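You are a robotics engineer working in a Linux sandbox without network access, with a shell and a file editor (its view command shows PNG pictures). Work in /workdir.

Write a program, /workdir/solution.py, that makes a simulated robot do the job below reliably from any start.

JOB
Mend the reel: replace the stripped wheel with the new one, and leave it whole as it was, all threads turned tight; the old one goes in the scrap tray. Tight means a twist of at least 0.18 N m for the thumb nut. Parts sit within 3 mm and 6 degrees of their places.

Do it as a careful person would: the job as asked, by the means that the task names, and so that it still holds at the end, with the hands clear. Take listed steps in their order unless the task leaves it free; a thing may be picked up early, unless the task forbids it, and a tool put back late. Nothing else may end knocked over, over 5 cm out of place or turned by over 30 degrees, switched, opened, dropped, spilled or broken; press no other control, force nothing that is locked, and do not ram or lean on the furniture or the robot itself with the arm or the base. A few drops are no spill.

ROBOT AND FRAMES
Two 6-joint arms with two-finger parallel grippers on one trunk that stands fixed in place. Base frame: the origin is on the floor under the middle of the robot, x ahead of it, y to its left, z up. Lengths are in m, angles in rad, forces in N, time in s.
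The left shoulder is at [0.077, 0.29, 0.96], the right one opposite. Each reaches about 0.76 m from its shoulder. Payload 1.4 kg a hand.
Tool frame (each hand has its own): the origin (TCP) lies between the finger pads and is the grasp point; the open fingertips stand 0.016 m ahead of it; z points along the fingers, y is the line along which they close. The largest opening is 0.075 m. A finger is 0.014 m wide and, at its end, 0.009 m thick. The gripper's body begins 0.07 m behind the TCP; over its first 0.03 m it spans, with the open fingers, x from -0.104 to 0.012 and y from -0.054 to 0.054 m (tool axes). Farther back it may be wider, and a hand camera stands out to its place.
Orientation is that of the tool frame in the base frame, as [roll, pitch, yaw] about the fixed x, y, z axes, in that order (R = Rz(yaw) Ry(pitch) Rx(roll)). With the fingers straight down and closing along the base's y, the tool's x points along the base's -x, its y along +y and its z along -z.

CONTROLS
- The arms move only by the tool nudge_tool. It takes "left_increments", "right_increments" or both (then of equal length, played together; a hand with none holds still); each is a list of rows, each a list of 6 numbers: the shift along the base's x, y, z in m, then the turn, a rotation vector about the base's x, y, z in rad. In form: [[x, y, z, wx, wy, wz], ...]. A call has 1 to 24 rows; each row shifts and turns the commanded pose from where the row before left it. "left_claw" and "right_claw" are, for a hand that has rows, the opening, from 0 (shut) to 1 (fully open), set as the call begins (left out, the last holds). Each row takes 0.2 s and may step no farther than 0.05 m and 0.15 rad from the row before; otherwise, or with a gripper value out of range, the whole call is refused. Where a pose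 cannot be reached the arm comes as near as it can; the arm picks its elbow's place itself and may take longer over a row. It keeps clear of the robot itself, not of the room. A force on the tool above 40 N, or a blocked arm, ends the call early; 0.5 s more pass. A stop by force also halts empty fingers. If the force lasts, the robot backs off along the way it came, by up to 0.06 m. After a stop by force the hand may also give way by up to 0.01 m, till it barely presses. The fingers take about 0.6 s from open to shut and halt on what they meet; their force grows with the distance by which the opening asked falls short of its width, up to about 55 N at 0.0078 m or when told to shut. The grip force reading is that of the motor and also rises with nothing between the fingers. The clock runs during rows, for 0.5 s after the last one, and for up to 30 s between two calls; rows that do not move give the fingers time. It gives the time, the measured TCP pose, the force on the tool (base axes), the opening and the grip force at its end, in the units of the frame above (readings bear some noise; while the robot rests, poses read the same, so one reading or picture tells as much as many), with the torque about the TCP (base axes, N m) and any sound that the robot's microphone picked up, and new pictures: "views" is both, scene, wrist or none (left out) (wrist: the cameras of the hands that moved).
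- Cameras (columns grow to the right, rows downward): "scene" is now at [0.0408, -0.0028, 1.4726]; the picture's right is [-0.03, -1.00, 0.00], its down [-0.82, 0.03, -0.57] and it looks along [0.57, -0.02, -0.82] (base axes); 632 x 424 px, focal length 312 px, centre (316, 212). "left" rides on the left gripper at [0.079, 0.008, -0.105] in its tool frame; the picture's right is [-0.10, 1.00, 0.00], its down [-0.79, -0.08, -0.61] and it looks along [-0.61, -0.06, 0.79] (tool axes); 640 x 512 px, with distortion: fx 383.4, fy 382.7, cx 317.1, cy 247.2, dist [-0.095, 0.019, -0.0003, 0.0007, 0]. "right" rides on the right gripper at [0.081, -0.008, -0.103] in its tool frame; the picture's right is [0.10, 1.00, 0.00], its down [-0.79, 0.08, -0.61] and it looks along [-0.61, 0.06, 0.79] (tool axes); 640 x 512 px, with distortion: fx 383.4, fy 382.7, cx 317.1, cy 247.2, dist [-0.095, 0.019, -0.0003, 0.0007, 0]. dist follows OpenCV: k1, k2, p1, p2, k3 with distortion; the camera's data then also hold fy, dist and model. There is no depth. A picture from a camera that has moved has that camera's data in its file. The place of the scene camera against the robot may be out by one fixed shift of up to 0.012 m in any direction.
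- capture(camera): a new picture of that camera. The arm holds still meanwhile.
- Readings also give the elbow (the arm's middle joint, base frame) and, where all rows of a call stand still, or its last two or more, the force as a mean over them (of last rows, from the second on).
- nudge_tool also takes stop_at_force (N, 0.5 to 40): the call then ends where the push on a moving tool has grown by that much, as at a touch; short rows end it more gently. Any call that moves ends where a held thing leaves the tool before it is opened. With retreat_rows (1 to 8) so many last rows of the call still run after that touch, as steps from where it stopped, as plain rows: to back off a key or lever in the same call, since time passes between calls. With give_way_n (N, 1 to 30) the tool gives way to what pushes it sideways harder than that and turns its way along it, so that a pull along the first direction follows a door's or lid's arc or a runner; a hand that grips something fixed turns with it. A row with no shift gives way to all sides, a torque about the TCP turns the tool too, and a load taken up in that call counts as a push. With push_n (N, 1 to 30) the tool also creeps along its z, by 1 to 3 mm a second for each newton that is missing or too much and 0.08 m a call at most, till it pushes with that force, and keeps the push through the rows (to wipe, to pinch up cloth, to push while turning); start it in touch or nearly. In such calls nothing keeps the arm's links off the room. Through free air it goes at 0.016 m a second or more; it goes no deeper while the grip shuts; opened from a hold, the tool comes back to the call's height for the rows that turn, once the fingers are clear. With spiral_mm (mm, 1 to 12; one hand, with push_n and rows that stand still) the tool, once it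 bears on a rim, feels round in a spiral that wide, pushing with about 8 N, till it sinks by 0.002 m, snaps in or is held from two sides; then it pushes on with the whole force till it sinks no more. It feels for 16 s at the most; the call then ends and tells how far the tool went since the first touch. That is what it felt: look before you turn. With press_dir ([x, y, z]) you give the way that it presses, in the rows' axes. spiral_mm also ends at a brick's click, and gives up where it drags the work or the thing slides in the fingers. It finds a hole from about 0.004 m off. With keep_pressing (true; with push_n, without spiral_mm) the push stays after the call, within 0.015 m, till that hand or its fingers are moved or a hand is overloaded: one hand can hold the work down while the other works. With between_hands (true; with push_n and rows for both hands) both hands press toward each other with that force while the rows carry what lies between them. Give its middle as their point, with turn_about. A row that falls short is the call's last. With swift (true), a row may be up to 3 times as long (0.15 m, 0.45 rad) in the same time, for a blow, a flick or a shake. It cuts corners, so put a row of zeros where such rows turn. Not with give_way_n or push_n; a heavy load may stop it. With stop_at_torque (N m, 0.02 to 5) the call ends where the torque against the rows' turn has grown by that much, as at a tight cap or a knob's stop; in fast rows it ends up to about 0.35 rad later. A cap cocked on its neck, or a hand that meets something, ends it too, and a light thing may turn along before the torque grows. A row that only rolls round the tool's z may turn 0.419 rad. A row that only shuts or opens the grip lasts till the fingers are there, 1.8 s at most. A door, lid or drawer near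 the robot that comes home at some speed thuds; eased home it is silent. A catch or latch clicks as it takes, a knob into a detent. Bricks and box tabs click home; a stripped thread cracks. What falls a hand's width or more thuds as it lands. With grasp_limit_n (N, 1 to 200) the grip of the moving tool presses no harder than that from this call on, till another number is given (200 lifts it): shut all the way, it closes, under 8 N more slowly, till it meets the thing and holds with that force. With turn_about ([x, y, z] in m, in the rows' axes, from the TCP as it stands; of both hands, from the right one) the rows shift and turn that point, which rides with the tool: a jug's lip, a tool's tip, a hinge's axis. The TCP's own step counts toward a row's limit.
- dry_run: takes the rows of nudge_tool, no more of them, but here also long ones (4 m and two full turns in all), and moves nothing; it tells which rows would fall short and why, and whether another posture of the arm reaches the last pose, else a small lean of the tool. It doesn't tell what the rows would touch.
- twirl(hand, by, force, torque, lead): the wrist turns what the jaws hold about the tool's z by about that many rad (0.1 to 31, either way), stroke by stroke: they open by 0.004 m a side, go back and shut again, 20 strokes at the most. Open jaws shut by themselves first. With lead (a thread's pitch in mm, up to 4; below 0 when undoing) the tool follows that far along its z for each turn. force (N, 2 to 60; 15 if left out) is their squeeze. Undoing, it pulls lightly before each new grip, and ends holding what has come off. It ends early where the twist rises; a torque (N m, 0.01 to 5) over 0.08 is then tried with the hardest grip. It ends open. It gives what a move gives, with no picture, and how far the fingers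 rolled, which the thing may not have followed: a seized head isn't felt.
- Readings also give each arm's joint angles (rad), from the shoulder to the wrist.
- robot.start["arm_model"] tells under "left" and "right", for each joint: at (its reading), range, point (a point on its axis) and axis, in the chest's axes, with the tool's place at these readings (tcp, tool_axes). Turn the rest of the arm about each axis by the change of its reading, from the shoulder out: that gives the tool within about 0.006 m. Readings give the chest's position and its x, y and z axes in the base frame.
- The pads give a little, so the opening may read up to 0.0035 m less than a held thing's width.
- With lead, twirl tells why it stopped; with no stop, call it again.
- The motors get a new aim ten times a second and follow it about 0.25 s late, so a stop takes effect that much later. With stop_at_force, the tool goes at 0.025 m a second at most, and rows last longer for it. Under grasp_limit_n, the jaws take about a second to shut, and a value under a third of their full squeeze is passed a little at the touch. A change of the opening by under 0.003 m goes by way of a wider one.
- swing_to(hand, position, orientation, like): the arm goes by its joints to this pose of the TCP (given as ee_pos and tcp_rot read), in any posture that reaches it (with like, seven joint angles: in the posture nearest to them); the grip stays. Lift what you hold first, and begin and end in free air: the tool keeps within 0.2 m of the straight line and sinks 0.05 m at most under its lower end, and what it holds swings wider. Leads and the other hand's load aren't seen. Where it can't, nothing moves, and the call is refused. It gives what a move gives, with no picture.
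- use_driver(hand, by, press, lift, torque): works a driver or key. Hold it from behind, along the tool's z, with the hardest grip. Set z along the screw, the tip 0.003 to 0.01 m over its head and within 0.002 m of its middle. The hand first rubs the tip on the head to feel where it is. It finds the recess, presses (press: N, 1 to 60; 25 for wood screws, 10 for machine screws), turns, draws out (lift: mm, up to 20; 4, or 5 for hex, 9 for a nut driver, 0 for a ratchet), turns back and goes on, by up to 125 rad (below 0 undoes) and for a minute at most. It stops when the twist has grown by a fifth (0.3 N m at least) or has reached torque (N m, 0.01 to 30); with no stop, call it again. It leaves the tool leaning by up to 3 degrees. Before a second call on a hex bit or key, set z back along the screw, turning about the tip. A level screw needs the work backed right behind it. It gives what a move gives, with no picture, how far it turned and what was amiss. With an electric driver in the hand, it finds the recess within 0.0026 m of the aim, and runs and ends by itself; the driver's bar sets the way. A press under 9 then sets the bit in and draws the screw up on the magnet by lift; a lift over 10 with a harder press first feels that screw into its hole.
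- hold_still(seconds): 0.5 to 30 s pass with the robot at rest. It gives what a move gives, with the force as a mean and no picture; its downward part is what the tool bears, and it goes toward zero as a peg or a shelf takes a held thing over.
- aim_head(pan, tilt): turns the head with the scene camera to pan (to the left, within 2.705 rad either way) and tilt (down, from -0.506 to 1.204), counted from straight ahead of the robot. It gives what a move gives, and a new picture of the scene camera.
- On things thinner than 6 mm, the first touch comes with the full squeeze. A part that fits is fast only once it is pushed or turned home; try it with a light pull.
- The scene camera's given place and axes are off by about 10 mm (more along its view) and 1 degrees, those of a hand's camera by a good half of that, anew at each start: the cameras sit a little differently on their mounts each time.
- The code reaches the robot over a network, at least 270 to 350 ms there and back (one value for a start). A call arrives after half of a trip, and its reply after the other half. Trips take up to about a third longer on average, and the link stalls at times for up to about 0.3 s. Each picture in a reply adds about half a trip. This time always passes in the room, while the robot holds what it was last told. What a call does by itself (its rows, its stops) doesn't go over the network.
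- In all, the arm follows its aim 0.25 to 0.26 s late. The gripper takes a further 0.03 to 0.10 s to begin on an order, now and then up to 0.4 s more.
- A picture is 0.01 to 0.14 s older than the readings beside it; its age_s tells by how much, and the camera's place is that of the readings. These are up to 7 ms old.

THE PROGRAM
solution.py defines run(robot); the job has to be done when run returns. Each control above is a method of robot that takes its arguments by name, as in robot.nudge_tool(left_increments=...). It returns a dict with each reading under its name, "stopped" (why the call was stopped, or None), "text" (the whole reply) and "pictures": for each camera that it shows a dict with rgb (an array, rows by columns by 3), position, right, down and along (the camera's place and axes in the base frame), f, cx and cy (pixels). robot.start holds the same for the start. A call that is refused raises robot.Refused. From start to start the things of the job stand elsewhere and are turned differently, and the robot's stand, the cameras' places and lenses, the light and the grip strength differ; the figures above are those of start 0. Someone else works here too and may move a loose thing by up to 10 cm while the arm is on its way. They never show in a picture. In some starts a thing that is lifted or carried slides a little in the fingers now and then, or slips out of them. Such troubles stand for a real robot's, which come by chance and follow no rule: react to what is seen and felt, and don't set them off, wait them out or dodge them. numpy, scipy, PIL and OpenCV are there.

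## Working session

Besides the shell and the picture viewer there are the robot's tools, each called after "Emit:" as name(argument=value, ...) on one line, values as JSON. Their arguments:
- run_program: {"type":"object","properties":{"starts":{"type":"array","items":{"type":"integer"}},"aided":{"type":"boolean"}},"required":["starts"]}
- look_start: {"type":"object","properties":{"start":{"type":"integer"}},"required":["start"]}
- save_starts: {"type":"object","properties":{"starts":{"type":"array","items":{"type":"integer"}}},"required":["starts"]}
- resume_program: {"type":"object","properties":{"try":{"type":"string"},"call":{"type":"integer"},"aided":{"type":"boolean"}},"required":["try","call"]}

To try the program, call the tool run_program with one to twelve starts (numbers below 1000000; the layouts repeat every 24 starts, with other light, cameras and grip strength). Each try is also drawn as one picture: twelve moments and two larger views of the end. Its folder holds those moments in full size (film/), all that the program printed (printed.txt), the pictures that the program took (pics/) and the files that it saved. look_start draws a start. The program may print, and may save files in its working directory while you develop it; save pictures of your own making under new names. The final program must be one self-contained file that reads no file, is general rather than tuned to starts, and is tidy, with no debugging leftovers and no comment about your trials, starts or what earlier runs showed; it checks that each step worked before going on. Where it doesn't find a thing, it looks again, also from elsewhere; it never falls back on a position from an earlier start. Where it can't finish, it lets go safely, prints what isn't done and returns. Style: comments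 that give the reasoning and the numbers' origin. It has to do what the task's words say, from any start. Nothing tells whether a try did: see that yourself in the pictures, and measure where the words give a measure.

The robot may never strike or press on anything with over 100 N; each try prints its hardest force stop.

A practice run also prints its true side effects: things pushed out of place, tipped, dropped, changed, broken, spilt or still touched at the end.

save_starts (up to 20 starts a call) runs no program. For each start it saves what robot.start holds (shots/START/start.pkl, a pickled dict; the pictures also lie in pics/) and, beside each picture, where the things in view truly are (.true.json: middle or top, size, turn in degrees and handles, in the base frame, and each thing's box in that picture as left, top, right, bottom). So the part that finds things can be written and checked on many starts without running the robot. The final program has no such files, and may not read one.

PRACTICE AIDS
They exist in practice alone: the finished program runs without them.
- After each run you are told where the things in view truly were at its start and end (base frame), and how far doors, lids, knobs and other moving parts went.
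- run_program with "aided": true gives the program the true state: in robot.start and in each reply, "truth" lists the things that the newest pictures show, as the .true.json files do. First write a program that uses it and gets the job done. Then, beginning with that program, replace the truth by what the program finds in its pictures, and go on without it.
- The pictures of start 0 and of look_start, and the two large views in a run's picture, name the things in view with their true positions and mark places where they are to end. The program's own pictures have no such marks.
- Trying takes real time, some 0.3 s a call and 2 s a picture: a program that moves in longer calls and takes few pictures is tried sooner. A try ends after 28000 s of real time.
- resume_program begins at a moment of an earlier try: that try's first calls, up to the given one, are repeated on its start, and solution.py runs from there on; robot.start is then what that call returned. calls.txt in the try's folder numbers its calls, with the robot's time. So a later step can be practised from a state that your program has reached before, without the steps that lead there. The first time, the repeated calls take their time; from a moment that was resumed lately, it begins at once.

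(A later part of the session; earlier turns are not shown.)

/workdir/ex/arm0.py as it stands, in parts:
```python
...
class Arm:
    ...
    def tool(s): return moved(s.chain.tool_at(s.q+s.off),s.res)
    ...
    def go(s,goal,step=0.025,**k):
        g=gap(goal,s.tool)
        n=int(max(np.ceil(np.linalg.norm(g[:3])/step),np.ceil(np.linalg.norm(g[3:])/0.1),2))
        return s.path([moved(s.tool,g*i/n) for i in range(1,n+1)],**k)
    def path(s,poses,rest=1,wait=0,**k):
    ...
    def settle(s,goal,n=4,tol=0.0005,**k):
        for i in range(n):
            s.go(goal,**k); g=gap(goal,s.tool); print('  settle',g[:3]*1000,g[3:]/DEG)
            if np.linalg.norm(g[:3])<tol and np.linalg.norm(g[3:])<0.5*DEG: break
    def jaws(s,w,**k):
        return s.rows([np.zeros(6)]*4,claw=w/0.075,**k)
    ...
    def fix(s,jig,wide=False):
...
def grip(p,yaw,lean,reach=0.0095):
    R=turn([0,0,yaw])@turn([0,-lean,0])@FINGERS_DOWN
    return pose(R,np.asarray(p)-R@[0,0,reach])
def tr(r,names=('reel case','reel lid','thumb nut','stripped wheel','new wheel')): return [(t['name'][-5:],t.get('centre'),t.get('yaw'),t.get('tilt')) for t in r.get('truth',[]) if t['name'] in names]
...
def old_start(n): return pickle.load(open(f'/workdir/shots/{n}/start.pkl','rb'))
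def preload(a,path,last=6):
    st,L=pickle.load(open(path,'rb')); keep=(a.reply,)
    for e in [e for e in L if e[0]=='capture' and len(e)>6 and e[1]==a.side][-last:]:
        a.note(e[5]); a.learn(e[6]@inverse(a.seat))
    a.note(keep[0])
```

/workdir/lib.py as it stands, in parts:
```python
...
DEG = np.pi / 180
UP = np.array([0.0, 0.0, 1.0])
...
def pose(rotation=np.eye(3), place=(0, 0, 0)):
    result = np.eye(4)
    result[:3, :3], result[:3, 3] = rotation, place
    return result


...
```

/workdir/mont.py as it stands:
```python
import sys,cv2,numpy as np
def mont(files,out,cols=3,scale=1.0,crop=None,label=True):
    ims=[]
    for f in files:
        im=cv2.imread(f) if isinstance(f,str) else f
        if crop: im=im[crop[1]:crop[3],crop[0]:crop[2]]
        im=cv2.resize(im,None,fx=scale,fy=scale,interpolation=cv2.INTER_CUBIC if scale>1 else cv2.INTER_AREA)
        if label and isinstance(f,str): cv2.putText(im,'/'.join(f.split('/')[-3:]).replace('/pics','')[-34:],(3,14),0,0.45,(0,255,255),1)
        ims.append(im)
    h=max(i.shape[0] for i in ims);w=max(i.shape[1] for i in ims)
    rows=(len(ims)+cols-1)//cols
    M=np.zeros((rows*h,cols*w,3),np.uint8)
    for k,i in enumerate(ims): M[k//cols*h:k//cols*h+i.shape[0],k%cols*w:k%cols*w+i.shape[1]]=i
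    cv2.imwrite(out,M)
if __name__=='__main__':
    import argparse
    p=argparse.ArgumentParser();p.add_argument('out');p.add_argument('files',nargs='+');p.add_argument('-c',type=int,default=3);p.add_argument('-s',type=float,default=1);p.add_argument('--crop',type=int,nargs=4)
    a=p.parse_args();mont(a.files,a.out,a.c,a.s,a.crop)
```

```bash
cd /workdir && cat runs/012_start5/printed.txt | sed -e "s/('wheel', \[0.386, -0.32, 0.752\], 152.0, 0), //" | grep -v settle | cut -c1-220 | head -70; python - <<'E'
import cv2,glob
from mont import mont
fs=sorted(glob.glob('runs/012_start5/pics/*right.png')); print(len(fs))
mont([cv2.rotate(cv2.imread(f),cv2.ROTATE_180)[130:,70:570] for f in fs[-9:]],'v/a.png',3,1.2)
mont([cv2.rotate(cv2.imread(f),cv2.ROTATE_180)[130:,70:570] for f in fs[14:-9]],'v/b.png',5,0.75)
E
```

```text
fix 62 0.86 [-5.24  0.6   0.98] [ 0.17  0.04 -0.13] [-0.11 -0.11 -0.1  -1.04 -0.31 -2.86]
fix 64 0.9 [-5.5   0.42  0.74] [ 0.08 -0.01 -0.05] [-0.11 -0.12 -0.09 -1.05 -0.32 -2.85]
0 [(' case', [0.402, -0.17, 0.785], -89.0, 0), ('l lid', [0.391, -0.17, 0.79], -88.0, 0), ('b nut', [0.391, -0.17, 0.815], 21.0, 0)]
turned [-1.27  1.78 -1.36] [ 0.17 -0.26  0.36] 0.0264 30.6 [-2.5, -0.8, 1.1] [-0.03, -0.08, -0.02] [-0.03, -0.08, -0.05]
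fix 62 0.98 [-5.16 -0.37  0.93] [-0.2  -0.09 -0.13] [-0.13 -0.09 -0.12 -1.05 -0.29 -2.86]
0 [(' case', [0.402, -0.17, 0.785], -89.0, 0), ('l lid', [0.391, -0.17, 0.791], -88.0, 0), ('b nut', [0.391, -0.17, 0.815], 150.0, 0)]
fix 64 0.93 [-6.3   1.85  0.68] [0.07 0.05 0.1 ] [-0.13 -0.07 -0.15 -1.03 -0.3  -2.86]
1 [(' case', [0.402, -0.17, 0.785], -89.0, 0), ('l lid', [0.391, -0.17, 0.79], -88.0, 0), ('b nut', [0.391, -0.17, 0.815], 150.0, 0)]
turned [ 0.41  0.77 -0.16] [ 0.32 -0.26  0.63] 0.0256 31.1 [-3.2, -0.6, 0.6] [-0.09, 0.01, -0.04] [-0.02, -0.09, -0.09]
fix 61 0.97 [-5.8   0.57  0.79] [-0.2  -0.13 -0.02] [-0.15 -0.07 -0.16 -1.03 -0.28 -2.88]
1 [(' case', [0.401, -0.171, 0.787], -88.0, 1), ('l lid', [0.39, -0.171, 0.792], -87.0, 1), ('b nut', [0.39, -0.171, 0.817], -80.0, 1)]
fix 62 0.9 [-6.32  1.8   0.66] [0.05 0.06 0.2 ] [-0.14 -0.05 -0.18 -1.03 -0.29 -2.89]
2 [(' case', [0.401, -0.171, 0.785], -89.0, 0), ('l lid', [0.39, -0.171, 0.79], -87.0, 0), ('b nut', [0.39, -0.171, 0.816], -80.0, 0)]
turned [ 1.35  0.8  -0.2 ] [-0.05 -0.17  0.41] 0.0264 30.7 [-4.7, 0.0, 0.1] [-0.03, 0.03, -0.03] [-0.03, 0.0, -0.05]
fix 64 1.0 [-5.56  0.45  0.68] [-0.07  0.06 -0.06] [-0.14 -0.04 -0.18 -1.03 -0.27 -2.88]
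2 [(' case', [0.401, -0.171, 0.788], -88.0, 0), ('l lid', [0.39, -0.171, 0.793], -87.0, 0), ('b nut', [0.39, -0.171, 0.819], 50.0, 0)]
fix 62 0.9 [-6.29  1.12  0.75] [ 0.07 -0.02  0.12] [-0.13 -0.06 -0.18 -1.01 -0.28 -2.87]
3 [(' case', [0.401, -0.171, 0.785], -88.0, 0), ('l lid', [0.39, -0.171, 0.79], -87.0, 0), ('b nut', [0.39, -0.171, 0.816], 50.0, 0)]
turned [0.99 1.62 0.32] [-0.02 -0.01  0.65] 0.0268 31.0 [-4.4, -1.8, -0.5] [-0.04, 0.05, 0.0] [-0.05, -0.09, -0.07]
fix 64 1.0 [-5.64 -0.43  0.71] [-0.14 -0.02 -0.17] [-0.12 -0.04 -0.21 -1.   -0.25 -2.85]
3 [(' case', [0.401, -0.171, 0.788], -88.0, 0), ('l lid', [0.39, -0.171, 0.794], -87.0, 0), ('b nut', [0.39, -0.171, 0.82], 179.0, 0)]
fix 64 0.9 [-6.42  1.44  0.78] [0.09 0.04 0.1 ] [-0.11 -0.03 -0.23 -0.99 -0.28 -2.85]
4 [(' case', [0.401, -0.171, 0.785], -89.0, 0), ('l lid', [0.391, -0.171, 0.79], -87.0, 0), ('b nut', [0.39, -0.171, 0.817], 180.0, 0)]
turned [ 0.65  1.   -0.92] [-0.05 -0.35  0.52] 0.026 31.0 [-4.2, -0.4, 0.2] [0.03, 0.01, -0.01] [-0.06, -0.06, -0.05]
fix 63 1.0 [-5.36 -0.26  0.92] [-0.06  0.02 -0.11] [-0.1  -0.03 -0.23 -0.99 -0.26 -2.82]
4 [(' case', [0.401, -0.171, 0.785], -88.0, 0), ('l lid', [0.39, -0.172, 0.79], -86.0, 0), ('b nut', [0.39, -0.172, 0.818], -50.0, 0)]
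fix 64 0.9 [-6.28  1.28  0.52] [0.12 0.12 0.09] [-0.1  -0.04 -0.24 -0.97 -0.28 -2.83]
5 [(' case', [0.401, -0.171, 0.785], -88.0, 0), ('l lid', [0.39, -0.172, 0.79], -86.0, 0), ('b nut', [0.39, -0.171, 0.817], -50.0, 0)]
turned [-0.51  0.21 -1.29] [-0.35  0.05  0.38] 0.0265 25.6 [-5.4, -0.4, -0.4] [0.0, 0.0, -0.03] [-0.03, 0.0, -0.05]
fix 62 0.98 [-6.06  0.63  1.02] [-0.04 -0.07  0.03] [-0.11 -0.01 -0.26 -0.98 -0.26 -2.85]
5 [(' case', [0.402, -0.17, 0.785], -89.0, 0), ('l lid', [0.391, -0.171, 0.79], -87.0, 0), ('b nut', [0.391, -0.171, 0.818], 79.0, 0)]
fix 62 0.89 [-5.69 -0.16  0.88] [ 0.25  0.02 -0.09] [-0.1  -0.02 -0.25 -0.98 -0.27 -2.84]
6 [(' case', [0.402, -0.17, 0.785], -89.0, 0), ('l lid', [0.391, -0.171, 0.79], -87.0, 0), ('b nut', [0.391, -0.171, 0.817], 79.0, 0)]
turned [-0.7   1.72  0.48] [ 0.06 -0.2   0.12] 0.0266 25.7 [-4.3, -0.7, -0.3] [0.08, -0.05, 0.04] [-0.02, -0.06, -0.02]
fix 62 0.97 [-5.37 -0.78  0.62] [-0.11  0.01 -0.1 ] [-0.07 -0.02 -0.23 -0.99 -0.28 -2.82]
6 [(' case', [0.401, -0.17, 0.785], -90.0, 0), ('l lid', [0.391, -0.17, 0.79], -88.0, 0), ('b nut', [0.391, -0.169, 0.82], -152.0, 0)]
fix 61 1.0 [-5.76  0.93  1.59] [-0.08 -0.09  0.08] [-0.09 -0.   -0.2  -1.04 -0.26 -2.84]
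fix 67 1.0 [-5.89  1.14  1.43] [-0.23 -0.12  0.12] [-0.07  0.03 -0.16 -1.11 -0.26 -2.83]
fix 83 0.97 [-5.08 -1.1   0.95] [ 0.24  0.25 -0.02] [-0.04 -0.07 -0.11 -1.06 -0.27 -2.78]
fix 40 1.0 [0.95 6.16 8.22] [-1.11  1.28 -0.05] [-0.61  0.4   1.57 -3.03 -0.33 -3.35]
fix 52 0.95 [-5.91  5.37  5.59] [-0.24 -1.04  0.2 ] [-0.84  0.78  0.77 -2.62 -0.28 -3.59]
fix 45 0.87 [-7.27  5.67  6.81] [-0.26 -0.34  0.17] [-0.9   0.95  0.4  -2.43 -0.27 -3.68]
[(' case', [0.401, -0.17, 0.785], -90.0, 0), ('l lid', [0.391, -0.17, 0.79], -88.0, 0)]
fix 47 0.87 [-8.79  6.32  9.51] [0.14 0.19 0.15] [-0.96  1.13  0.27 -2.43 -0.29 -3.76]
[(' case', [0.401, -0.17, 0.785], -90.0, 0), ('l lid', [0.391, -0.17, 0.79], -88.0, 0)]
fix 52 0.9 [-7.75  4.89  5.45] [-0.29 -0.85  0.05] [-1.02  1.22  0.22 -2.52 -0.23 -3.84]
[(' case', [0.401, -0.17, 0.785], -90.0, 0), ('l lid', [0.391, -0.17, 0.79], -88.0, 0)]
fix 85 0.96 [-10.04   6.87   9.17] [0.34 0.24 0.17] [-1.11  1.25  0.11 -2.4  -0.26 -3.95]
fix 73 0.91 [-8.77  5.9   9.54] [0.53 0.01 0.02] [-1.04  1.23  0.12 -2.42 -0.28 -3.87]
fix 74 0.91 [-8.73  6.18  9.56] [ 0.47 -0.01 -0.14] [-1.22  1.36  0.04 -2.42 -0.33 -4.06]
fix 77 0.92 [-8.92  6.72  9.77] [ 0.38 -0.   -0.05] [-1.24  1.36  0.1  -2.5  -0.37 -4.08]
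0.0258
fix 77 0.92 [-9.27  6.3  10.03] [ 0.4   0.05 -0.1 ] [-1.28  1.45  0.12 -2.63 -0.42 -4.1 ]
[(' case', [0.4, -0.171, 0.785], -89.0, 0), ('l lid', [0.389, -0.17, 0.796], -87.0, 0), ('b nut', [0.389, -0.17, 0.822], -151.0, 0), ('wheel', [0.39, -0.171, 0.77], -88.0, 0)]
fix 66 0.8 [-11.03   7.18  12.67] [ 0.29  0.03 -0.09] [-1.59  1.84  0.1  -3.03 -0.55 -4.38]
[(' case', [0.4, -0.17, 0.785], -89.0, 0), ('l lid', [0.389, -0.17, 0.808], -87.0, 1), ('b nut', [0.389, -0.17, 0.834], -151.0, 1), ('wheel', [0.389, -0.17, 0.77], -88.0, 0)]
fix 61 0.76 [-11.37   8.48  13.48] [0.27 0.07 0.11] [-1.57  1.9   0.32 -3.3  -0.53 -4.38]
[(' case', [0.4, -0.17, 0.785], -90.0, 0), ('l lid', [0.391, -0.169, 0.82], -88.0, 0), ('b nut', [0.391, -0.169, 0.847], -151.0, 0), ('wheel', [0.389, -0.17, 0.77], -88.0, 0)]
fix 63 0.74 [-9.05  3.11  4.65] [0.32 0.15 0.1 ] [-0.59  0.73 -0.29 -1.65 -0.32 -3.44]
[(' case', [0.4, -0.17, 0.785], -90.0, 0), ('l lid', [0.388, -0.17, 0.829], -88.0, 0), ('b nut', [0.388, -0.17, 0.855], -151.0, 0), ('wheel', [0.389, -0.17, 0.77], -89.0, 0)]
fix 57 0.66 [-8.04  2.24  2.95] [0.3  0.15 0.2 ] [-0.44  0.48 -0.37 -1.27 -0.39 -3.27]
[(' case', [0.4, -0.17, 0.785], -90.0, 0), ('l lid', [0.393, -0.168, 0.846], -88.0, 0), ('b nut', [0.393, -0.169, 0.873], -151.0, 1), ('wheel', [0.389, -0.17, 0.77], -89.0, 0)]
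fix 57 0.67 [-7.01  0.27  2.18] [ 0.23  0.12 -0.05] [-0.33  0.31 -0.36 -1.11 -0.44 -3.13]
[(' case', [0.4, -0.17, 0.785], -90.0, 0), ('l lid', [0.393, -0.168, 0.862], -87.0, 0), ('b nut', [0.393, -0.169, 0.888], -151.0, 0), ('wheel', [0.389, -0.17, 0.77], -89.0, 0)]
fix 43 1.0 [ 2.42 -2.35 -7.54] [-2.73  0.25 -0.63] [ 1.13 -2.78  0.14  1.52  0.18 -1.72]
fix 30 0.88 [ 2.42 -2.35 -7.54] [-2.73  0.25 -0.63] [ 1.13 -2.78  0.14  1.52  0.18 -1.72]
fix 12 0.43 [ 2.42 -2.35 -7.54] [-2.73  0.25 -0.63] [ 1.13 -2.78  0.14  1.52  0.18 -1.72]
[(' case', [0.4, -0.17, 0.785], -90.0, 0), ('l lid', [0.507, -0.274, 0.753], -86.0, 2), ('b nut', [0.507, -0.275, 0.779], -150.0, 4)]
fix 10 0.33 [ 2.42 -2.35 -7.54] [-2.73  0.25 -0.63] [ 1.13 -2.78  0.14  1.52  0.18 -1.72]
[(' case', [0.4, -0.17, 0.785], -90.0, 0), ('l lid', [0.507, -0.273, 0.752], -86.0, 2), ('b nut', [0.507, -0.275, 0.779], -150.0, 4)]
48
```

View /workdir/v/a.png

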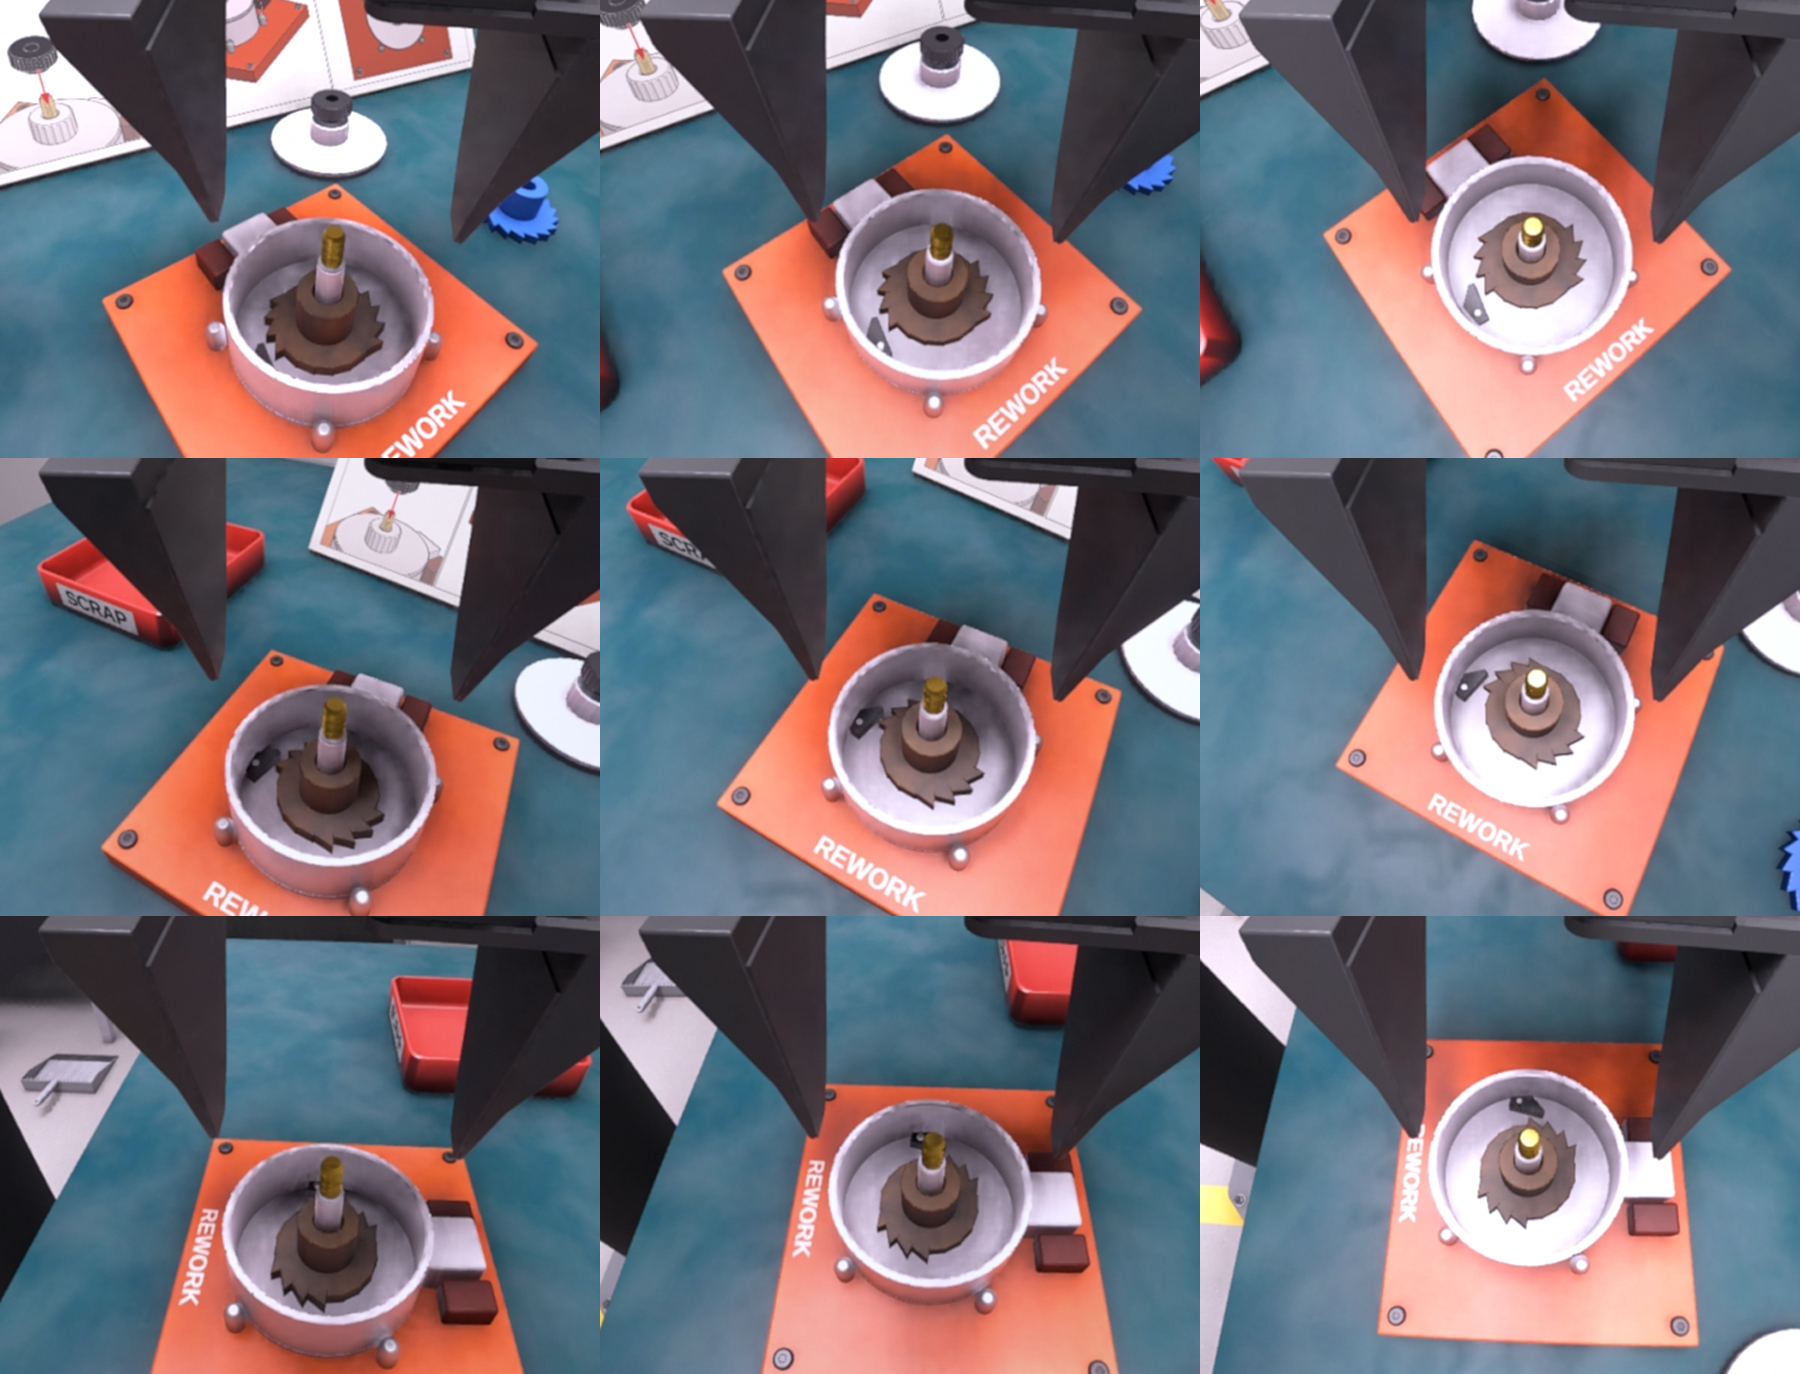

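View /workdir/v/b.png

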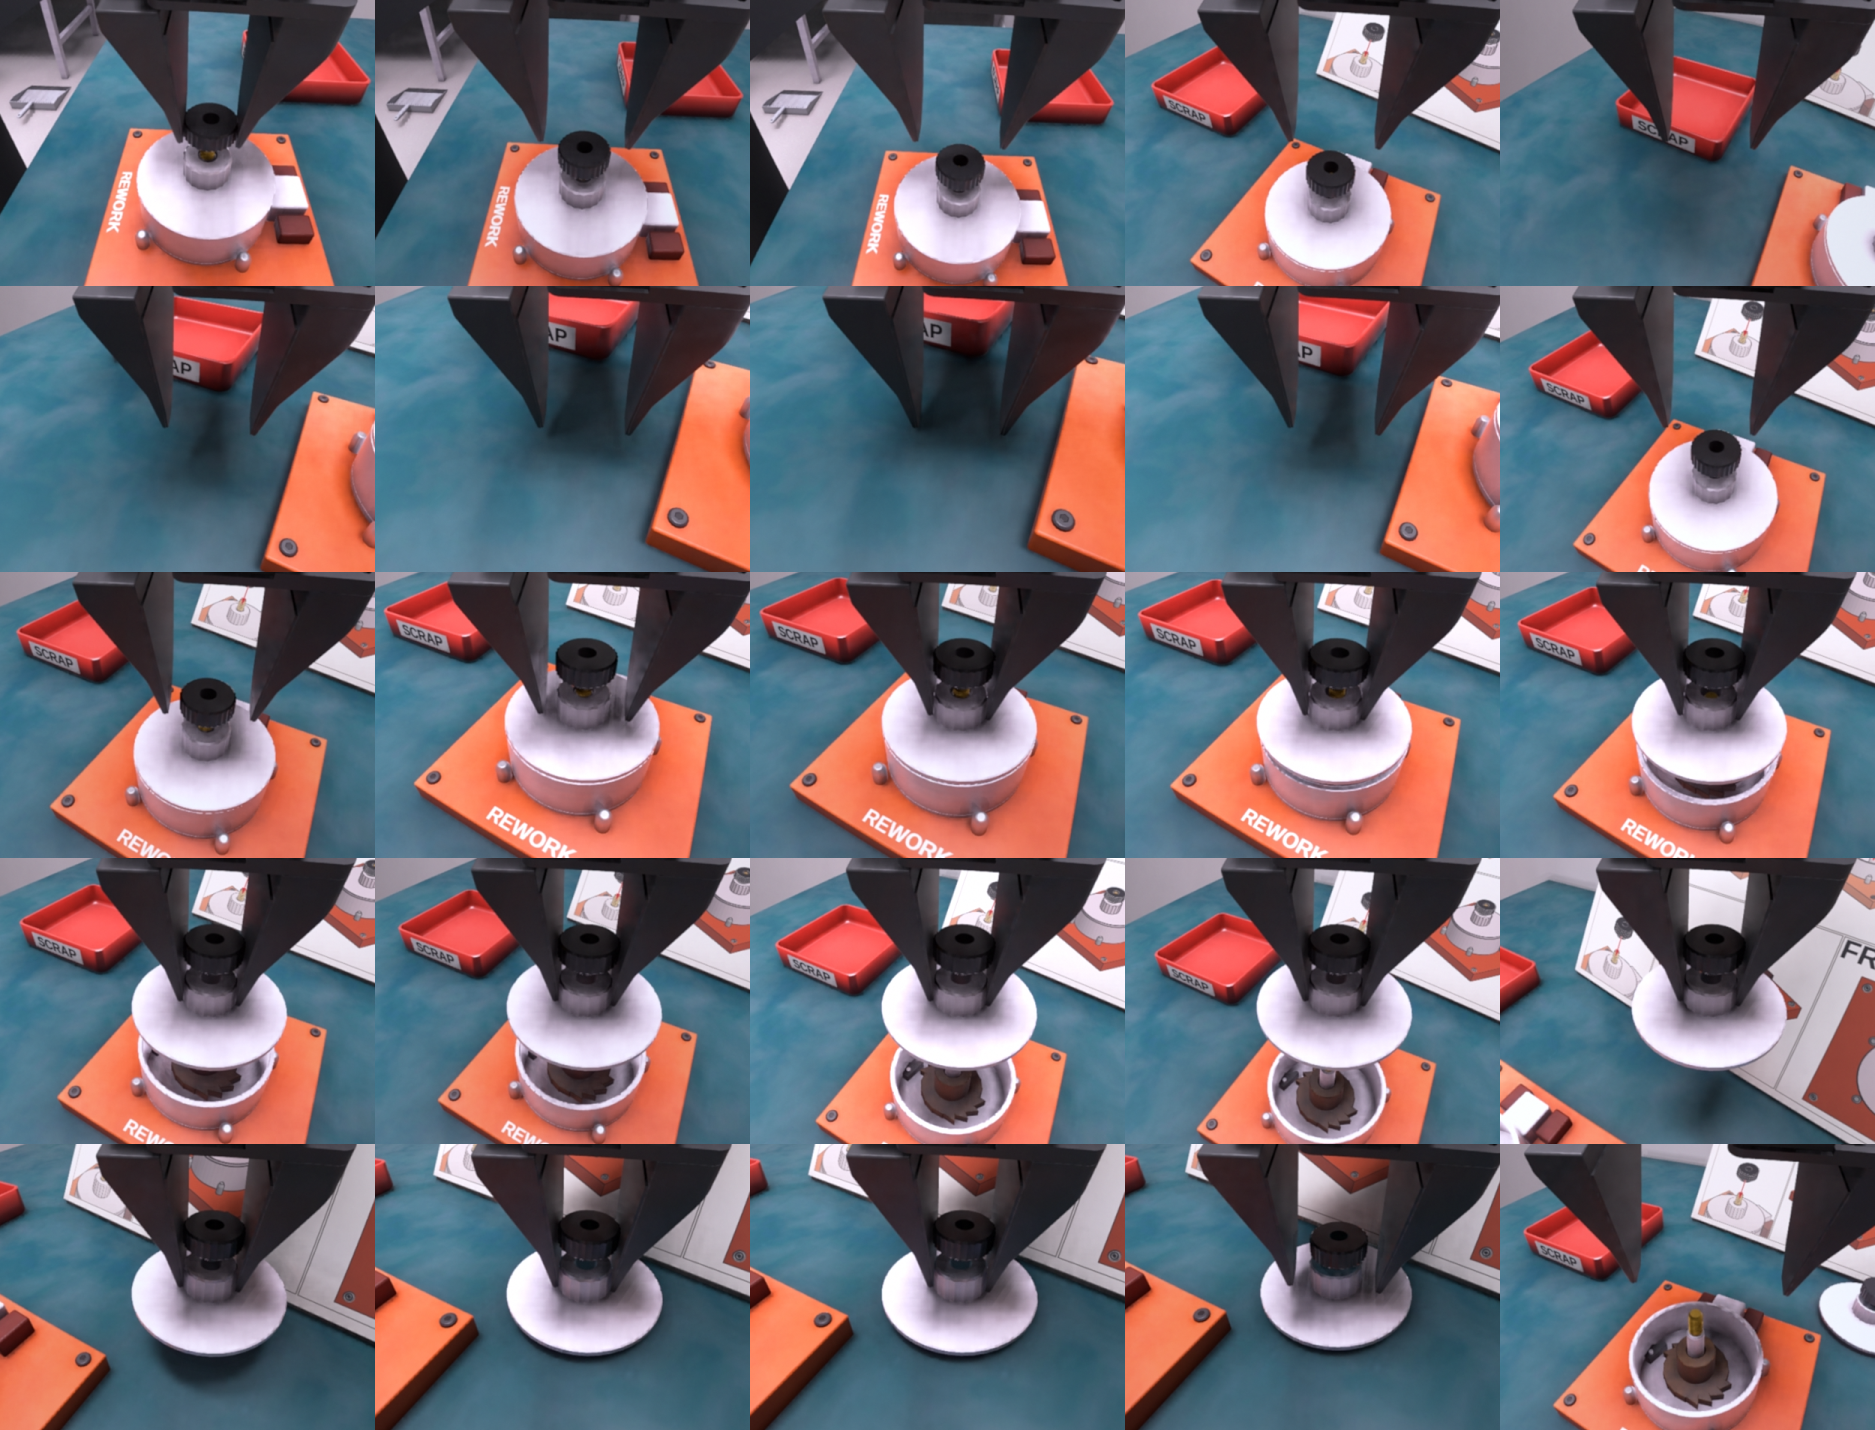

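```bash
cd /workdir && head -14 runs/010_start5/calls.txt; cat > ex/e1.py <<'E'
def job(robot):
    st=old_start(5)
    c=np.array([.39,-.17,0])
    jig=pose(place=[c[0],c[1],.74])
    h='right'; sg=-1
    a=Arm(robot,h,st); az=np.arctan2(c[1]-sg*0.3,c[0]-0.06); L=15*DEG; y0=az-65*DEG; y1=az+65*DEG
    preload(a,'/workdir/runs/010_start5/log.pkl')
    a.fix(jig)
    z=0.8125; y=az
    a.go(grip(c+0.84*UP,y,L)); a.fix(jig); a.settle(grip(c+z*UP,y,L),2); a.fix(jig); a.settle(grip(c+z*UP,y,L),3)
    def step(dy):
        nonlocal y
        y+=dy
        r=a.path([grip(c+z*UP,y-dy/2,L),grip(c+z*UP,y,L)],rest=3)
        T={t[0]:t for t in tr(r)}
        ty=np.arctan2(-a.tool[1,0],-a.tool[0,0])
        print('cmd %.1f tool %.1f nut %s case %s lid %s'%((y-az)/DEG,(ty-az)/DEG,T['b nut'][2],T[' case'][2],T['l lid'][2]),r[h+'_ft_torque'],r[h+'_mean force'],r[h+'_finger_force'],a.width,[l for l in r['text'].split('\n') if not l.startswith(('left_','right','chest','head','clock'))],r['stopped'])
    a.jaws(0,grasp_limit_n=30); a.jaws(0)
    for k in range(12): step(4*DEG)
    for F,n in ((6,20),(10,8),(15,8),(25,8),(200,12)):
        a.jaws(0.036); 
        if y<az-30*DEG: y=az+20*DEG; a.go(grip(c+z*UP,y,L))
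        a.settle(grip(c+z*UP,y,L),2,tol=0.001)
        print('F',F); a.jaws(0,grasp_limit_n=F); a.jaws(0)
        for k in range(n): step(-4*DEG)
    a.jaws(0.04); a.go(grip(c+0.85*UP,y,L))
E
cat lib.py ex/arm0.py ex/e1.py > solution.py
```

```text
1 4.7 s nudge_tool
2 6.6 s nudge_tool
3 9.5 s nudge_tool
4 11.6 s nudge_tool
5 12.0 s capture
6 16.8 s nudge_tool
7 18.2 s nudge_tool
8 18.6 s capture
9 20.8 s nudge_tool
10 22.3 s nudge_tool
11 22.7 s capture
12 24.5 s nudge_tool
13 26.0 s nudge_tool
14 28.3 s nudge_tool
```

Emit:
resume_program(try="010_start5", call=9, aided=true)

```text
start 5: the program ran to its end; ended at 219 s after 106 calls; force stops 0; side effects: none; picture: runs/013_start5/film.png
truly, at the start (base frame, m): reel case middle [0.401, -0.17, 0.785], turned -90.0 degrees; new wheel middle [0.386, -0.32, 0.752], turned 152.0 degrees; reel lid middle [0.39, -0.17, 0.79], turned -90.0 degrees; thumb nut middle [0.39, -0.17, 0.809], turned -90.0 degrees; scrap tray top [0.5, 0.02, 0.744], turned -90.0 degrees; scrap tray middle [0.5, 0.02, 0.755], turned -90.0 degrees; leaflet middle [0.651, -0.281, 0.873], turned -100.0 degrees
truly, at the end (base frame, m): reel case middle [0.401, -0.169, 0.785], turned -91.0 degrees; new wheel middle [0.386, -0.32, 0.752], turned 152.0 degrees; reel lid middle [0.39, -0.169, 0.79], turned -92.0 degrees; thumb nut middle [0.39, -0.169, 0.809], turned -143.0 degrees; scrap tray top [0.5, 0.02, 0.744], turned -90.0 degrees; scrap tray middle [0.5, 0.02, 0.755], turned -90.0 degrees; leaflet middle [0.651, -0.281, 0.873], turned -100.0 degrees
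id -92.0 [0.05, -0.06, 0.23] [-3.96, -1.16, 0.26] 12.5 0.0267 [] None
  settle [1.07 1.29 1.34] [ 0.15 -0.27 -0.4 ]
  settle [-1.96 -0.6  -1.04] [-0.11  0.41 -0.43]
F 25
cmd 16.0 tool 17.7 nut -114.0 case -91.0 lid -91.0 [0.02, 0.06, 0.26] [3.98, 0.81, -0.12] 25.9 0.0265 [] None
cmd 12.0 tool 12.1 nut -114.0 case -91.0 lid -92.0 [-0.03, 0.07, 0.25] [0.25, -0.23, 2.07] 26.7 0.0265 [] None
cmd 8.0 tool 7.9 nut -115.0 case -92.0 lid -92.0 [0.02, 0.07, 0.24] [4.83, 2.33, 0.04] 25.9 0.0263 [] None
cmd 4.0 tool 3.4 nut -115.0 case -92.0 lid -92.0 [0.06, 0.05, 0.21] [-1.37, -0.67, 1.2] 24.0 0.0261 [] None
cmd 0.0 tool 0.3 nut -115.0 case -92.0 lid -92.0 [0.03, -0.09, 0.33] [-2.94, -0.49, 0.81] 23.2 0.0259 [] None
cmd -4.0 tool -3.7 nut -118.0 case -92.0 lid -92.0 [0.05, -0.04, 0.41] [-3.61, -1.5, 1.23] 23.2 0.0259 [] None
cmd -8.0 tool -7.8 nut -120.0 case -92.0 lid -92.0 [0.04, -0.06, 0.46] [-3.26, -0.76, 2.1] 22.9 0.0259 [] None
cmd -12.0 tool -11.7 nut -123.0 case -92.0 lid -92.0 [0.09, -0.04, 0.49] [1.32, 1.41, 0.1] 23.0 0.0259 [] None
  settle [-0.83  2.07 -0.77] [0.49 0.15 1.85]
  settle [-0.23  1.64  0.48] [0.29 0.06 0.08]
F 200
cmd -16.0 tool -15.0 nut -123.0 case -91.0 lid -91.0 [0.06, -0.07, 0.11] [-3.27, -2.09, 1.07] 53.5 0.026 [] None
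cmd -20.0 tool -17.6 nut -125.0 case -92.0 lid -92.0 [-0.06, -0.03, 0.47] [-3.05, -2.05, 1.22] 53.2 0.026 [] None
cmd -24.0 tool -23.2 nut -130.0 case -92.0 lid -92.0 [-0.08, -0.02, 0.62] [-0.61, -1.26, 1.78] 53.1 0.026 [] None
cmd -28.0 tool -27.6 nut -135.0 case -92.0 lid -92.0 [0.01, -0.04, 0.63] [-3.56, -2.3, 0.66] 53.5 0.026 [] None
cmd -32.0 tool -31.9 nut -139.0 case -92.0 lid -92.0 [-0.04, 0.02, 0.73] [-0.86, -1.91, 2.14] 53.3 0.026 [] None
cmd -36.0 tool -35.7 nut -141.0 case -92.0 lid -92.0 [0.05, 0.0, 0.78] [-2.47, -1.78, 1.7] 53.0 0.0261 [] None
cmd -40.0 tool -40.3 nut -142.0 case -92.0 lid -92.0 [0.05, -0.03, 0.73] [-1.01, -1.79, 1.06] 53.3 0.0261 [] None
cmd -44.0 tool -45.2 nut -142.0 case -92.0 lid -92.0 [0.07, -0.06, 0.62] [-4.33, -2.36, 0.99] 53.4 0.0261 [] None
cmd -48.0 tool -48.8 nut -143.0 case -92.0 lid -92.0 [0.09, -0.05, 0.49] [-3.48, -2.13, 0.45] 53.4 0.026 [] None
cmd -52.0 tool -53.2 nut -143.0 case -92.0 lid -92.0 [0.1, 0.0, 0.37] [-4.1, -2.51, 0.23] 53.0 0.0258 [] None
cmd -56.0 tool -56.8 nut -143.0 case -92.0 lid -92.0 [0.09, -0.02, 0.41] [-4.83, -1.62, 0.65] 52.9 0.0257 [] None
cmd -60.0 tool -60.0 nut -144.0 case -92.0 lid -92.0 [0.16, 0.0, 0.54] [-4.22, -2.14, 0.1] 53.1 0.0256 [] None
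```

```bash
cd /workdir && cat runs/013_start5/printed.txt | grep -v settle | cut -c1-220
```

```text
fix 88 0.95 [-5.27 -0.2   0.79] [ 0.23  0.02 -0.11] [-0.09 -0.14 -0.12 -1.   -0.31 -2.83]
fix 83 0.97 [-5.22 -0.14  0.92] [0.09 0.15 0.07] [-0.05 -0.12 -0.12 -0.99 -0.33 -2.8 ]
fix 80 0.92 [-5.5   0.15  1.34] [0.15 0.02 0.25] [ 0.01 -0.09 -0.09 -1.07 -0.35 -2.77]
cmd 4.0 tool 3.5 nut -86.0 case -89.0 lid -89.0 [-0.01, 0.12, -0.15] [3.61, 2.24, 0.11] 31.0 0.0261 [] None
cmd 8.0 tool 8.0 nut -82.0 case -89.0 lid -89.0 [-0.02, 0.05, -0.11] [1.8, 1.1, 0.29] 30.7 0.0261 [] None
cmd 12.0 tool 11.9 nut -78.0 case -89.0 lid -89.0 [-0.02, -0.04, -0.11] [1.85, 1.28, 0.0] 31.1 0.0261 [] None
cmd 16.0 tool 16.2 nut -74.0 case -89.0 lid -89.0 [-0.01, -0.01, -0.1] [-3.23, -1.33, 0.28] 30.6 0.0261 [] None
cmd 20.0 tool 19.8 nut -70.0 case -89.0 lid -89.0 [0.0, -0.1, -0.08] [-4.29, -1.27, 0.45] 30.6 0.0261 [] None
cmd 24.0 tool 24.2 nut -66.0 case -89.0 lid -89.0 [-0.04, 0.02, -0.09] [-2.34, -0.83, 0.88] 31.1 0.0261 [] None
cmd 28.0 tool 28.1 nut -62.0 case -89.0 lid -89.0 [-0.02, -0.05, -0.06] [-3.48, -0.61, 1.44] 30.8 0.0261 [] None
cmd 32.0 tool 32.3 nut -58.0 case -89.0 lid -89.0 [0.05, -0.04, -0.08] [-3.35, -1.6, 1.37] 31.3 0.0261 [] None
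cmd 36.0 tool 36.0 nut -54.0 case -89.0 lid -89.0 [0.0, -0.03, -0.11] [-4.45, -1.0, -0.07] 30.8 0.0261 [] None
cmd 40.0 tool 40.3 nut -49.0 case -89.0 lid -89.0 [-0.02, -0.02, -0.13] [-2.73, -1.21, 0.15] 30.8 0.0261 [] None
cmd 44.0 tool 44.3 nut -45.0 case -89.0 lid -89.0 [-0.05, -0.07, -0.11] [-4.07, -0.37, 0.45] 30.5 0.0261 [] None
cmd 48.0 tool 48.6 nut -41.0 case -90.0 lid -90.0 [-0.03, -0.06, -0.09] [-4.57, -0.97, 0.17] 30.7 0.0261 [] None
F 6
cmd 44.0 tool 44.1 nut -45.0 case -91.0 lid -91.0 [-0.01, 0.02, 0.04] [2.57, 1.1, 0.13] 6.2 0.0266 [] None
cmd 40.0 tool 39.8 nut -49.0 case -91.0 lid -91.0 [0.06, 0.02, 0.07] [2.87, 0.54, -0.14] 6.4 0.0266 [] None
cmd 36.0 tool 36.0 nut -53.0 case -91.0 lid -91.0 [-0.01, -0.01, 0.08] [3.75, 2.13, -0.1] 6.2 0.0266 [] None
cmd 32.0 tool 31.8 nut -57.0 case -91.0 lid -91.0 [0.02, 0.06, 0.03] [2.95, 1.37, 0.33] 5.8 0.0266 [] None
cmd 28.0 tool 27.8 nut -61.0 case -90.0 lid -90.0 [0.02, 0.01, 0.09] [1.99, 0.95, 0.07] 5.8 0.0266 [] None
cmd 24.0 tool 23.7 nut -65.0 case -91.0 lid -91.0 [0.05, 0.04, 0.11] [4.12, 1.62, 0.05] 6.0 0.0266 [] None
cmd 20.0 tool 19.5 nut -69.0 case -90.0 lid -90.0 [0.08, 0.01, 0.06] [1.12, 0.37, -0.17] 5.6 0.0266 [] None
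cmd 16.0 tool 15.7 nut -72.0 case -90.0 lid -90.0 [-0.03, 0.07, 0.07] [3.41, 1.48, 0.19] 5.7 0.0266 [] None
cmd 12.0 tool 11.8 nut -76.0 case -90.0 lid -90.0 [0.0, 0.07, 0.07] [1.49, 0.64, 1.33] 4.8 0.0266 [] None
cmd 8.0 tool 8.0 nut -80.0 case -90.0 lid -90.0 [-0.04, 0.04, 0.13] [-0.15, -0.32, 1.49] 5.4 0.0266 [] None
cmd 4.0 tool 3.9 nut -83.0 case -91.0 lid -91.0 [0.04, -0.04, 0.1] [-1.24, -0.61, -0.02] 5.4 0.0265 [] None
cmd 0.0 tool -0.7 nut -85.0 case -92.0 lid -92.0 [0.06, 0.02, 0.07] [0.63, 0.68, 0.07] 4.3 0.0266 [] None
cmd -4.0 tool -4.0 nut -88.0 case -92.0 lid -92.0 [0.09, 0.04, 0.12] [-0.5, -0.04, -0.03] 4.2 0.0266 [] None
cmd -8.0 tool -8.0 nut -91.0 case -92.0 lid -92.0 [0.12, -0.03, 0.14] [-1.0, 0.18, -1.16] 4.4 0.0266 [] None
cmd -12.0 tool -11.7 nut -94.0 case -92.0 lid -92.0 [0.12, -0.02, 0.13] [-5.17, -2.4, 0.27] 4.9 0.0266 [] None
cmd -16.0 tool -16.2 nut -96.0 case -92.0 lid -92.0 [0.07, 0.02, 0.14] [-2.5, -0.27, -2.42] 4.9 0.0266 [] None
cmd -20.0 tool -20.1 nut -98.0 case -92.0 lid -92.0 [0.12, -0.01, 0.17] [-5.03, -1.64, 0.01] 5.3 0.0267 [] None
cmd -24.0 tool -24.0 nut -99.0 case -92.0 lid -92.0 [0.05, -0.01, 0.15] [-4.31, -1.06, 0.45] 6.5 0.0268 [] None
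cmd -28.0 tool -27.9 nut -99.0 case -92.0 lid -92.0 [0.09, -0.01, 0.13] [-4.69, -1.95, 0.13] 7.8 0.0269 [] None
cmd -32.0 tool -32.3 nut -99.0 case -92.0 lid -92.0 [0.11, -0.01, 0.18] [-5.17, -1.63, -0.03] 7.6 0.0269 [] None
F 10
cmd 16.0 tool 17.2 nut -99.0 case -91.0 lid -91.0 [0.03, -0.02, 0.18] [2.17, 0.42, 0.05] 13.4 0.0264 [] None
cmd 12.0 tool 12.3 nut -103.0 case -91.0 lid -91.0 [0.0, 0.06, 0.22] [3.79, 0.72, 0.14] 13.2 0.0264 [] None
cmd 8.0 tool 8.2 nut -105.0 case -92.0 lid -92.0 [-0.04, 0.09, 0.24] [2.06, 1.09, 1.3] 12.9 0.0264 [] None
cmd 4.0 tool 4.1 nut -108.0 case -92.0 lid -92.0 [0.07, 0.01, 0.29] [0.77, 0.0, -2.72] 12.8 0.0264 [] None
cmd 0.0 tool 0.4 nut -111.0 case -92.0 lid -92.0 [0.03, -0.01, 0.31] [3.13, 1.83, 0.14] 12.9 0.0264 [] None
cmd -4.0 tool -4.3 nut -113.0 case -92.0 lid -92.0 [0.09, -0.03, 0.24] [-3.81, -1.83, 0.11] 11.1 0.0266 [] None
cmd -8.0 tool -8.7 nut -113.0 case -92.0 lid -92.0 [0.07, -0.07, 0.22] [-3.83, -1.08, -0.04] 11.9 0.0267 [] None
cmd -12.0 tool -12.6 nut -113.0 case -92.0 lid -92.0 [0.13, 0.03, 0.22] [-0.35, -0.93, -1.75] 12.5 0.0267 [] None
F 15
cmd -16.0 tool -15.0 nut -113.0 case -92.0 lid -92.0 [0.02, -0.06, 0.19] [-1.57, -1.2, -2.66] 12.3 0.027 [] None
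cmd -20.0 tool -20.1 nut -113.0 case -92.0 lid -92.0 [0.02, -0.05, 0.2] [-0.5, 0.03, 0.32] 12.2 0.027 [] None
cmd -24.0 tool -24.3 nut -113.0 case -92.0 lid -92.0 [0.08, -0.03, 0.15] [-3.06, -1.63, 1.48] 10.8 0.0266 [] None
cmd -28.0 tool -28.4 nut -113.0 case -92.0 lid -92.0 [0.09, -0.07, 0.1] [-2.81, -1.0, 1.17] 9.8 0.0265 [] None
cmd -32.0 tool -31.7 nut -114.0 case -92.0 lid -92.0 [0.12, -0.03, 0.28] [-2.45, -1.53, 1.26] 9.6 0.0265 [] None
cmd -36.0 tool -36.0 nut -114.0 case -92.0 lid -92.0 [0.04, -0.03, 0.25] [-4.71, -1.27, 1.01] 11.6 0.0267 [] None
cmd -40.0 tool -39.9 nut -114.0 case -92.0 lid -92.0 [0.19, -0.04, 0.21] [-4.28, -2.13, 0.8] 11.5 0.0267 [] None
cmd -44.0 tool -44.2 nut -114.0 case -92.0 lid -92.0 [0.05, -0.06, 0.23] [-3.96, -1.16, 0.26] 12.5 0.0267 [] None
F 25
cmd 16.0 tool 17.7 nut -114.0 case -91.0 lid -91.0 [0.02, 0.06, 0.26] [3.98, 0.81, -0.12] 25.9 0.0265 [] None
cmd 12.0 tool 12.1 nut -114.0 case -91.0 lid -92.0 [-0.03, 0.07, 0.25] [0.25, -0.23, 2.07] 26.7 0.0265 [] None
cmd 8.0 tool 7.9 nut -115.0 case -92.0 lid -92.0 [0.02, 0.07, 0.24] [4.83, 2.33, 0.04] 25.9 0.0263 [] None
cmd 4.0 tool 3.4 nut -115.0 case -92.0 lid -92.0 [0.06, 0.05, 0.21] [-1.37, -0.67, 1.2] 24.0 0.0261 [] None
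cmd 0.0 tool 0.3 nut -115.0 case -92.0 lid -92.0 [0.03, -0.09, 0.33] [-2.94, -0.49, 0.81] 23.2 0.0259 [] None
cmd -4.0 tool -3.7 nut -118.0 case -92.0 lid -92.0 [0.05, -0.04, 0.41] [-3.61, -1.5, 1.23] 23.2 0.0259 [] None
cmd -8.0 tool -7.8 nut -120.0 case -92.0 lid -92.0 [0.04, -0.06, 0.46] [-3.26, -0.76, 2.1] 22.9 0.0259 [] None
cmd -12.0 tool -11.7 nut -123.0 case -92.0 lid -92.0 [0.09, -0.04, 0.49] [1.32, 1.41, 0.1] 23.0 0.0259 [] None
F 200
cmd -16.0 tool -15.0 nut -123.0 case -91.0 lid -91.0 [0.06, -0.07, 0.11] [-3.27, -2.09, 1.07] 53.5 0.026 [] None
cmd -20.0 tool -17.6 nut -125.0 case -92.0 lid -92.0 [-0.06, -0.03, 0.47] [-3.05, -2.05, 1.22] 53.2 0.026 [] None
cmd -24.0 tool -23.2 nut -130.0 case -92.0 lid -92.0 [-0.08, -0.02, 0.62] [-0.61, -1.26, 1.78] 53.1 0.026 [] None
cmd -28.0 tool -27.6 nut -135.0 case -92.0 lid -92.0 [0.01, -0.04, 0.63] [-3.56, -2.3, 0.66] 53.5 0.026 [] None
cmd -32.0 tool -31.9 nut -139.0 case -92.0 lid -92.0 [-0.04, 0.02, 0.73] [-0.86, -1.91, 2.14] 53.3 0.026 [] None
cmd -36.0 tool -35.7 nut -141.0 case -92.0 lid -92.0 [0.05, 0.0, 0.78] [-2.47, -1.78, 1.7] 53.0 0.0261 [] None
cmd -40.0 tool -40.3 nut -142.0 case -92.0 lid -92.0 [0.05, -0.03, 0.73] [-1.01, -1.79, 1.06] 53.3 0.0261 [] None
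cmd -44.0 tool -45.2 nut -142.0 case -92.0 lid -92.0 [0.07, -0.06, 0.62] [-4.33, -2.36, 0.99] 53.4 0.0261 [] None
cmd -48.0 tool -48.8 nut -143.0 case -92.0 lid -92.0 [0.09, -0.05, 0.49] [-3.48, -2.13, 0.45] 53.4 0.026 [] None
cmd -52.0 tool -53.2 nut -143.0 case -92.0 lid -92.0 [0.1, 0.0, 0.37] [-4.1, -2.51, 0.23] 53.0 0.0258 [] None
cmd -56.0 tool -56.8 nut -143.0 case -92.0 lid -92.0 [0.09, -0.02, 0.41] [-4.83, -1.62, 0.65] 52.9 0.0257 [] None
cmd -60.0 tool -60.0 nut -144.0 case -92.0 lid -92.0 [0.16, 0.0, 0.54] [-4.22, -2.14, 0.1] 53.1 0.0256 [] None
```

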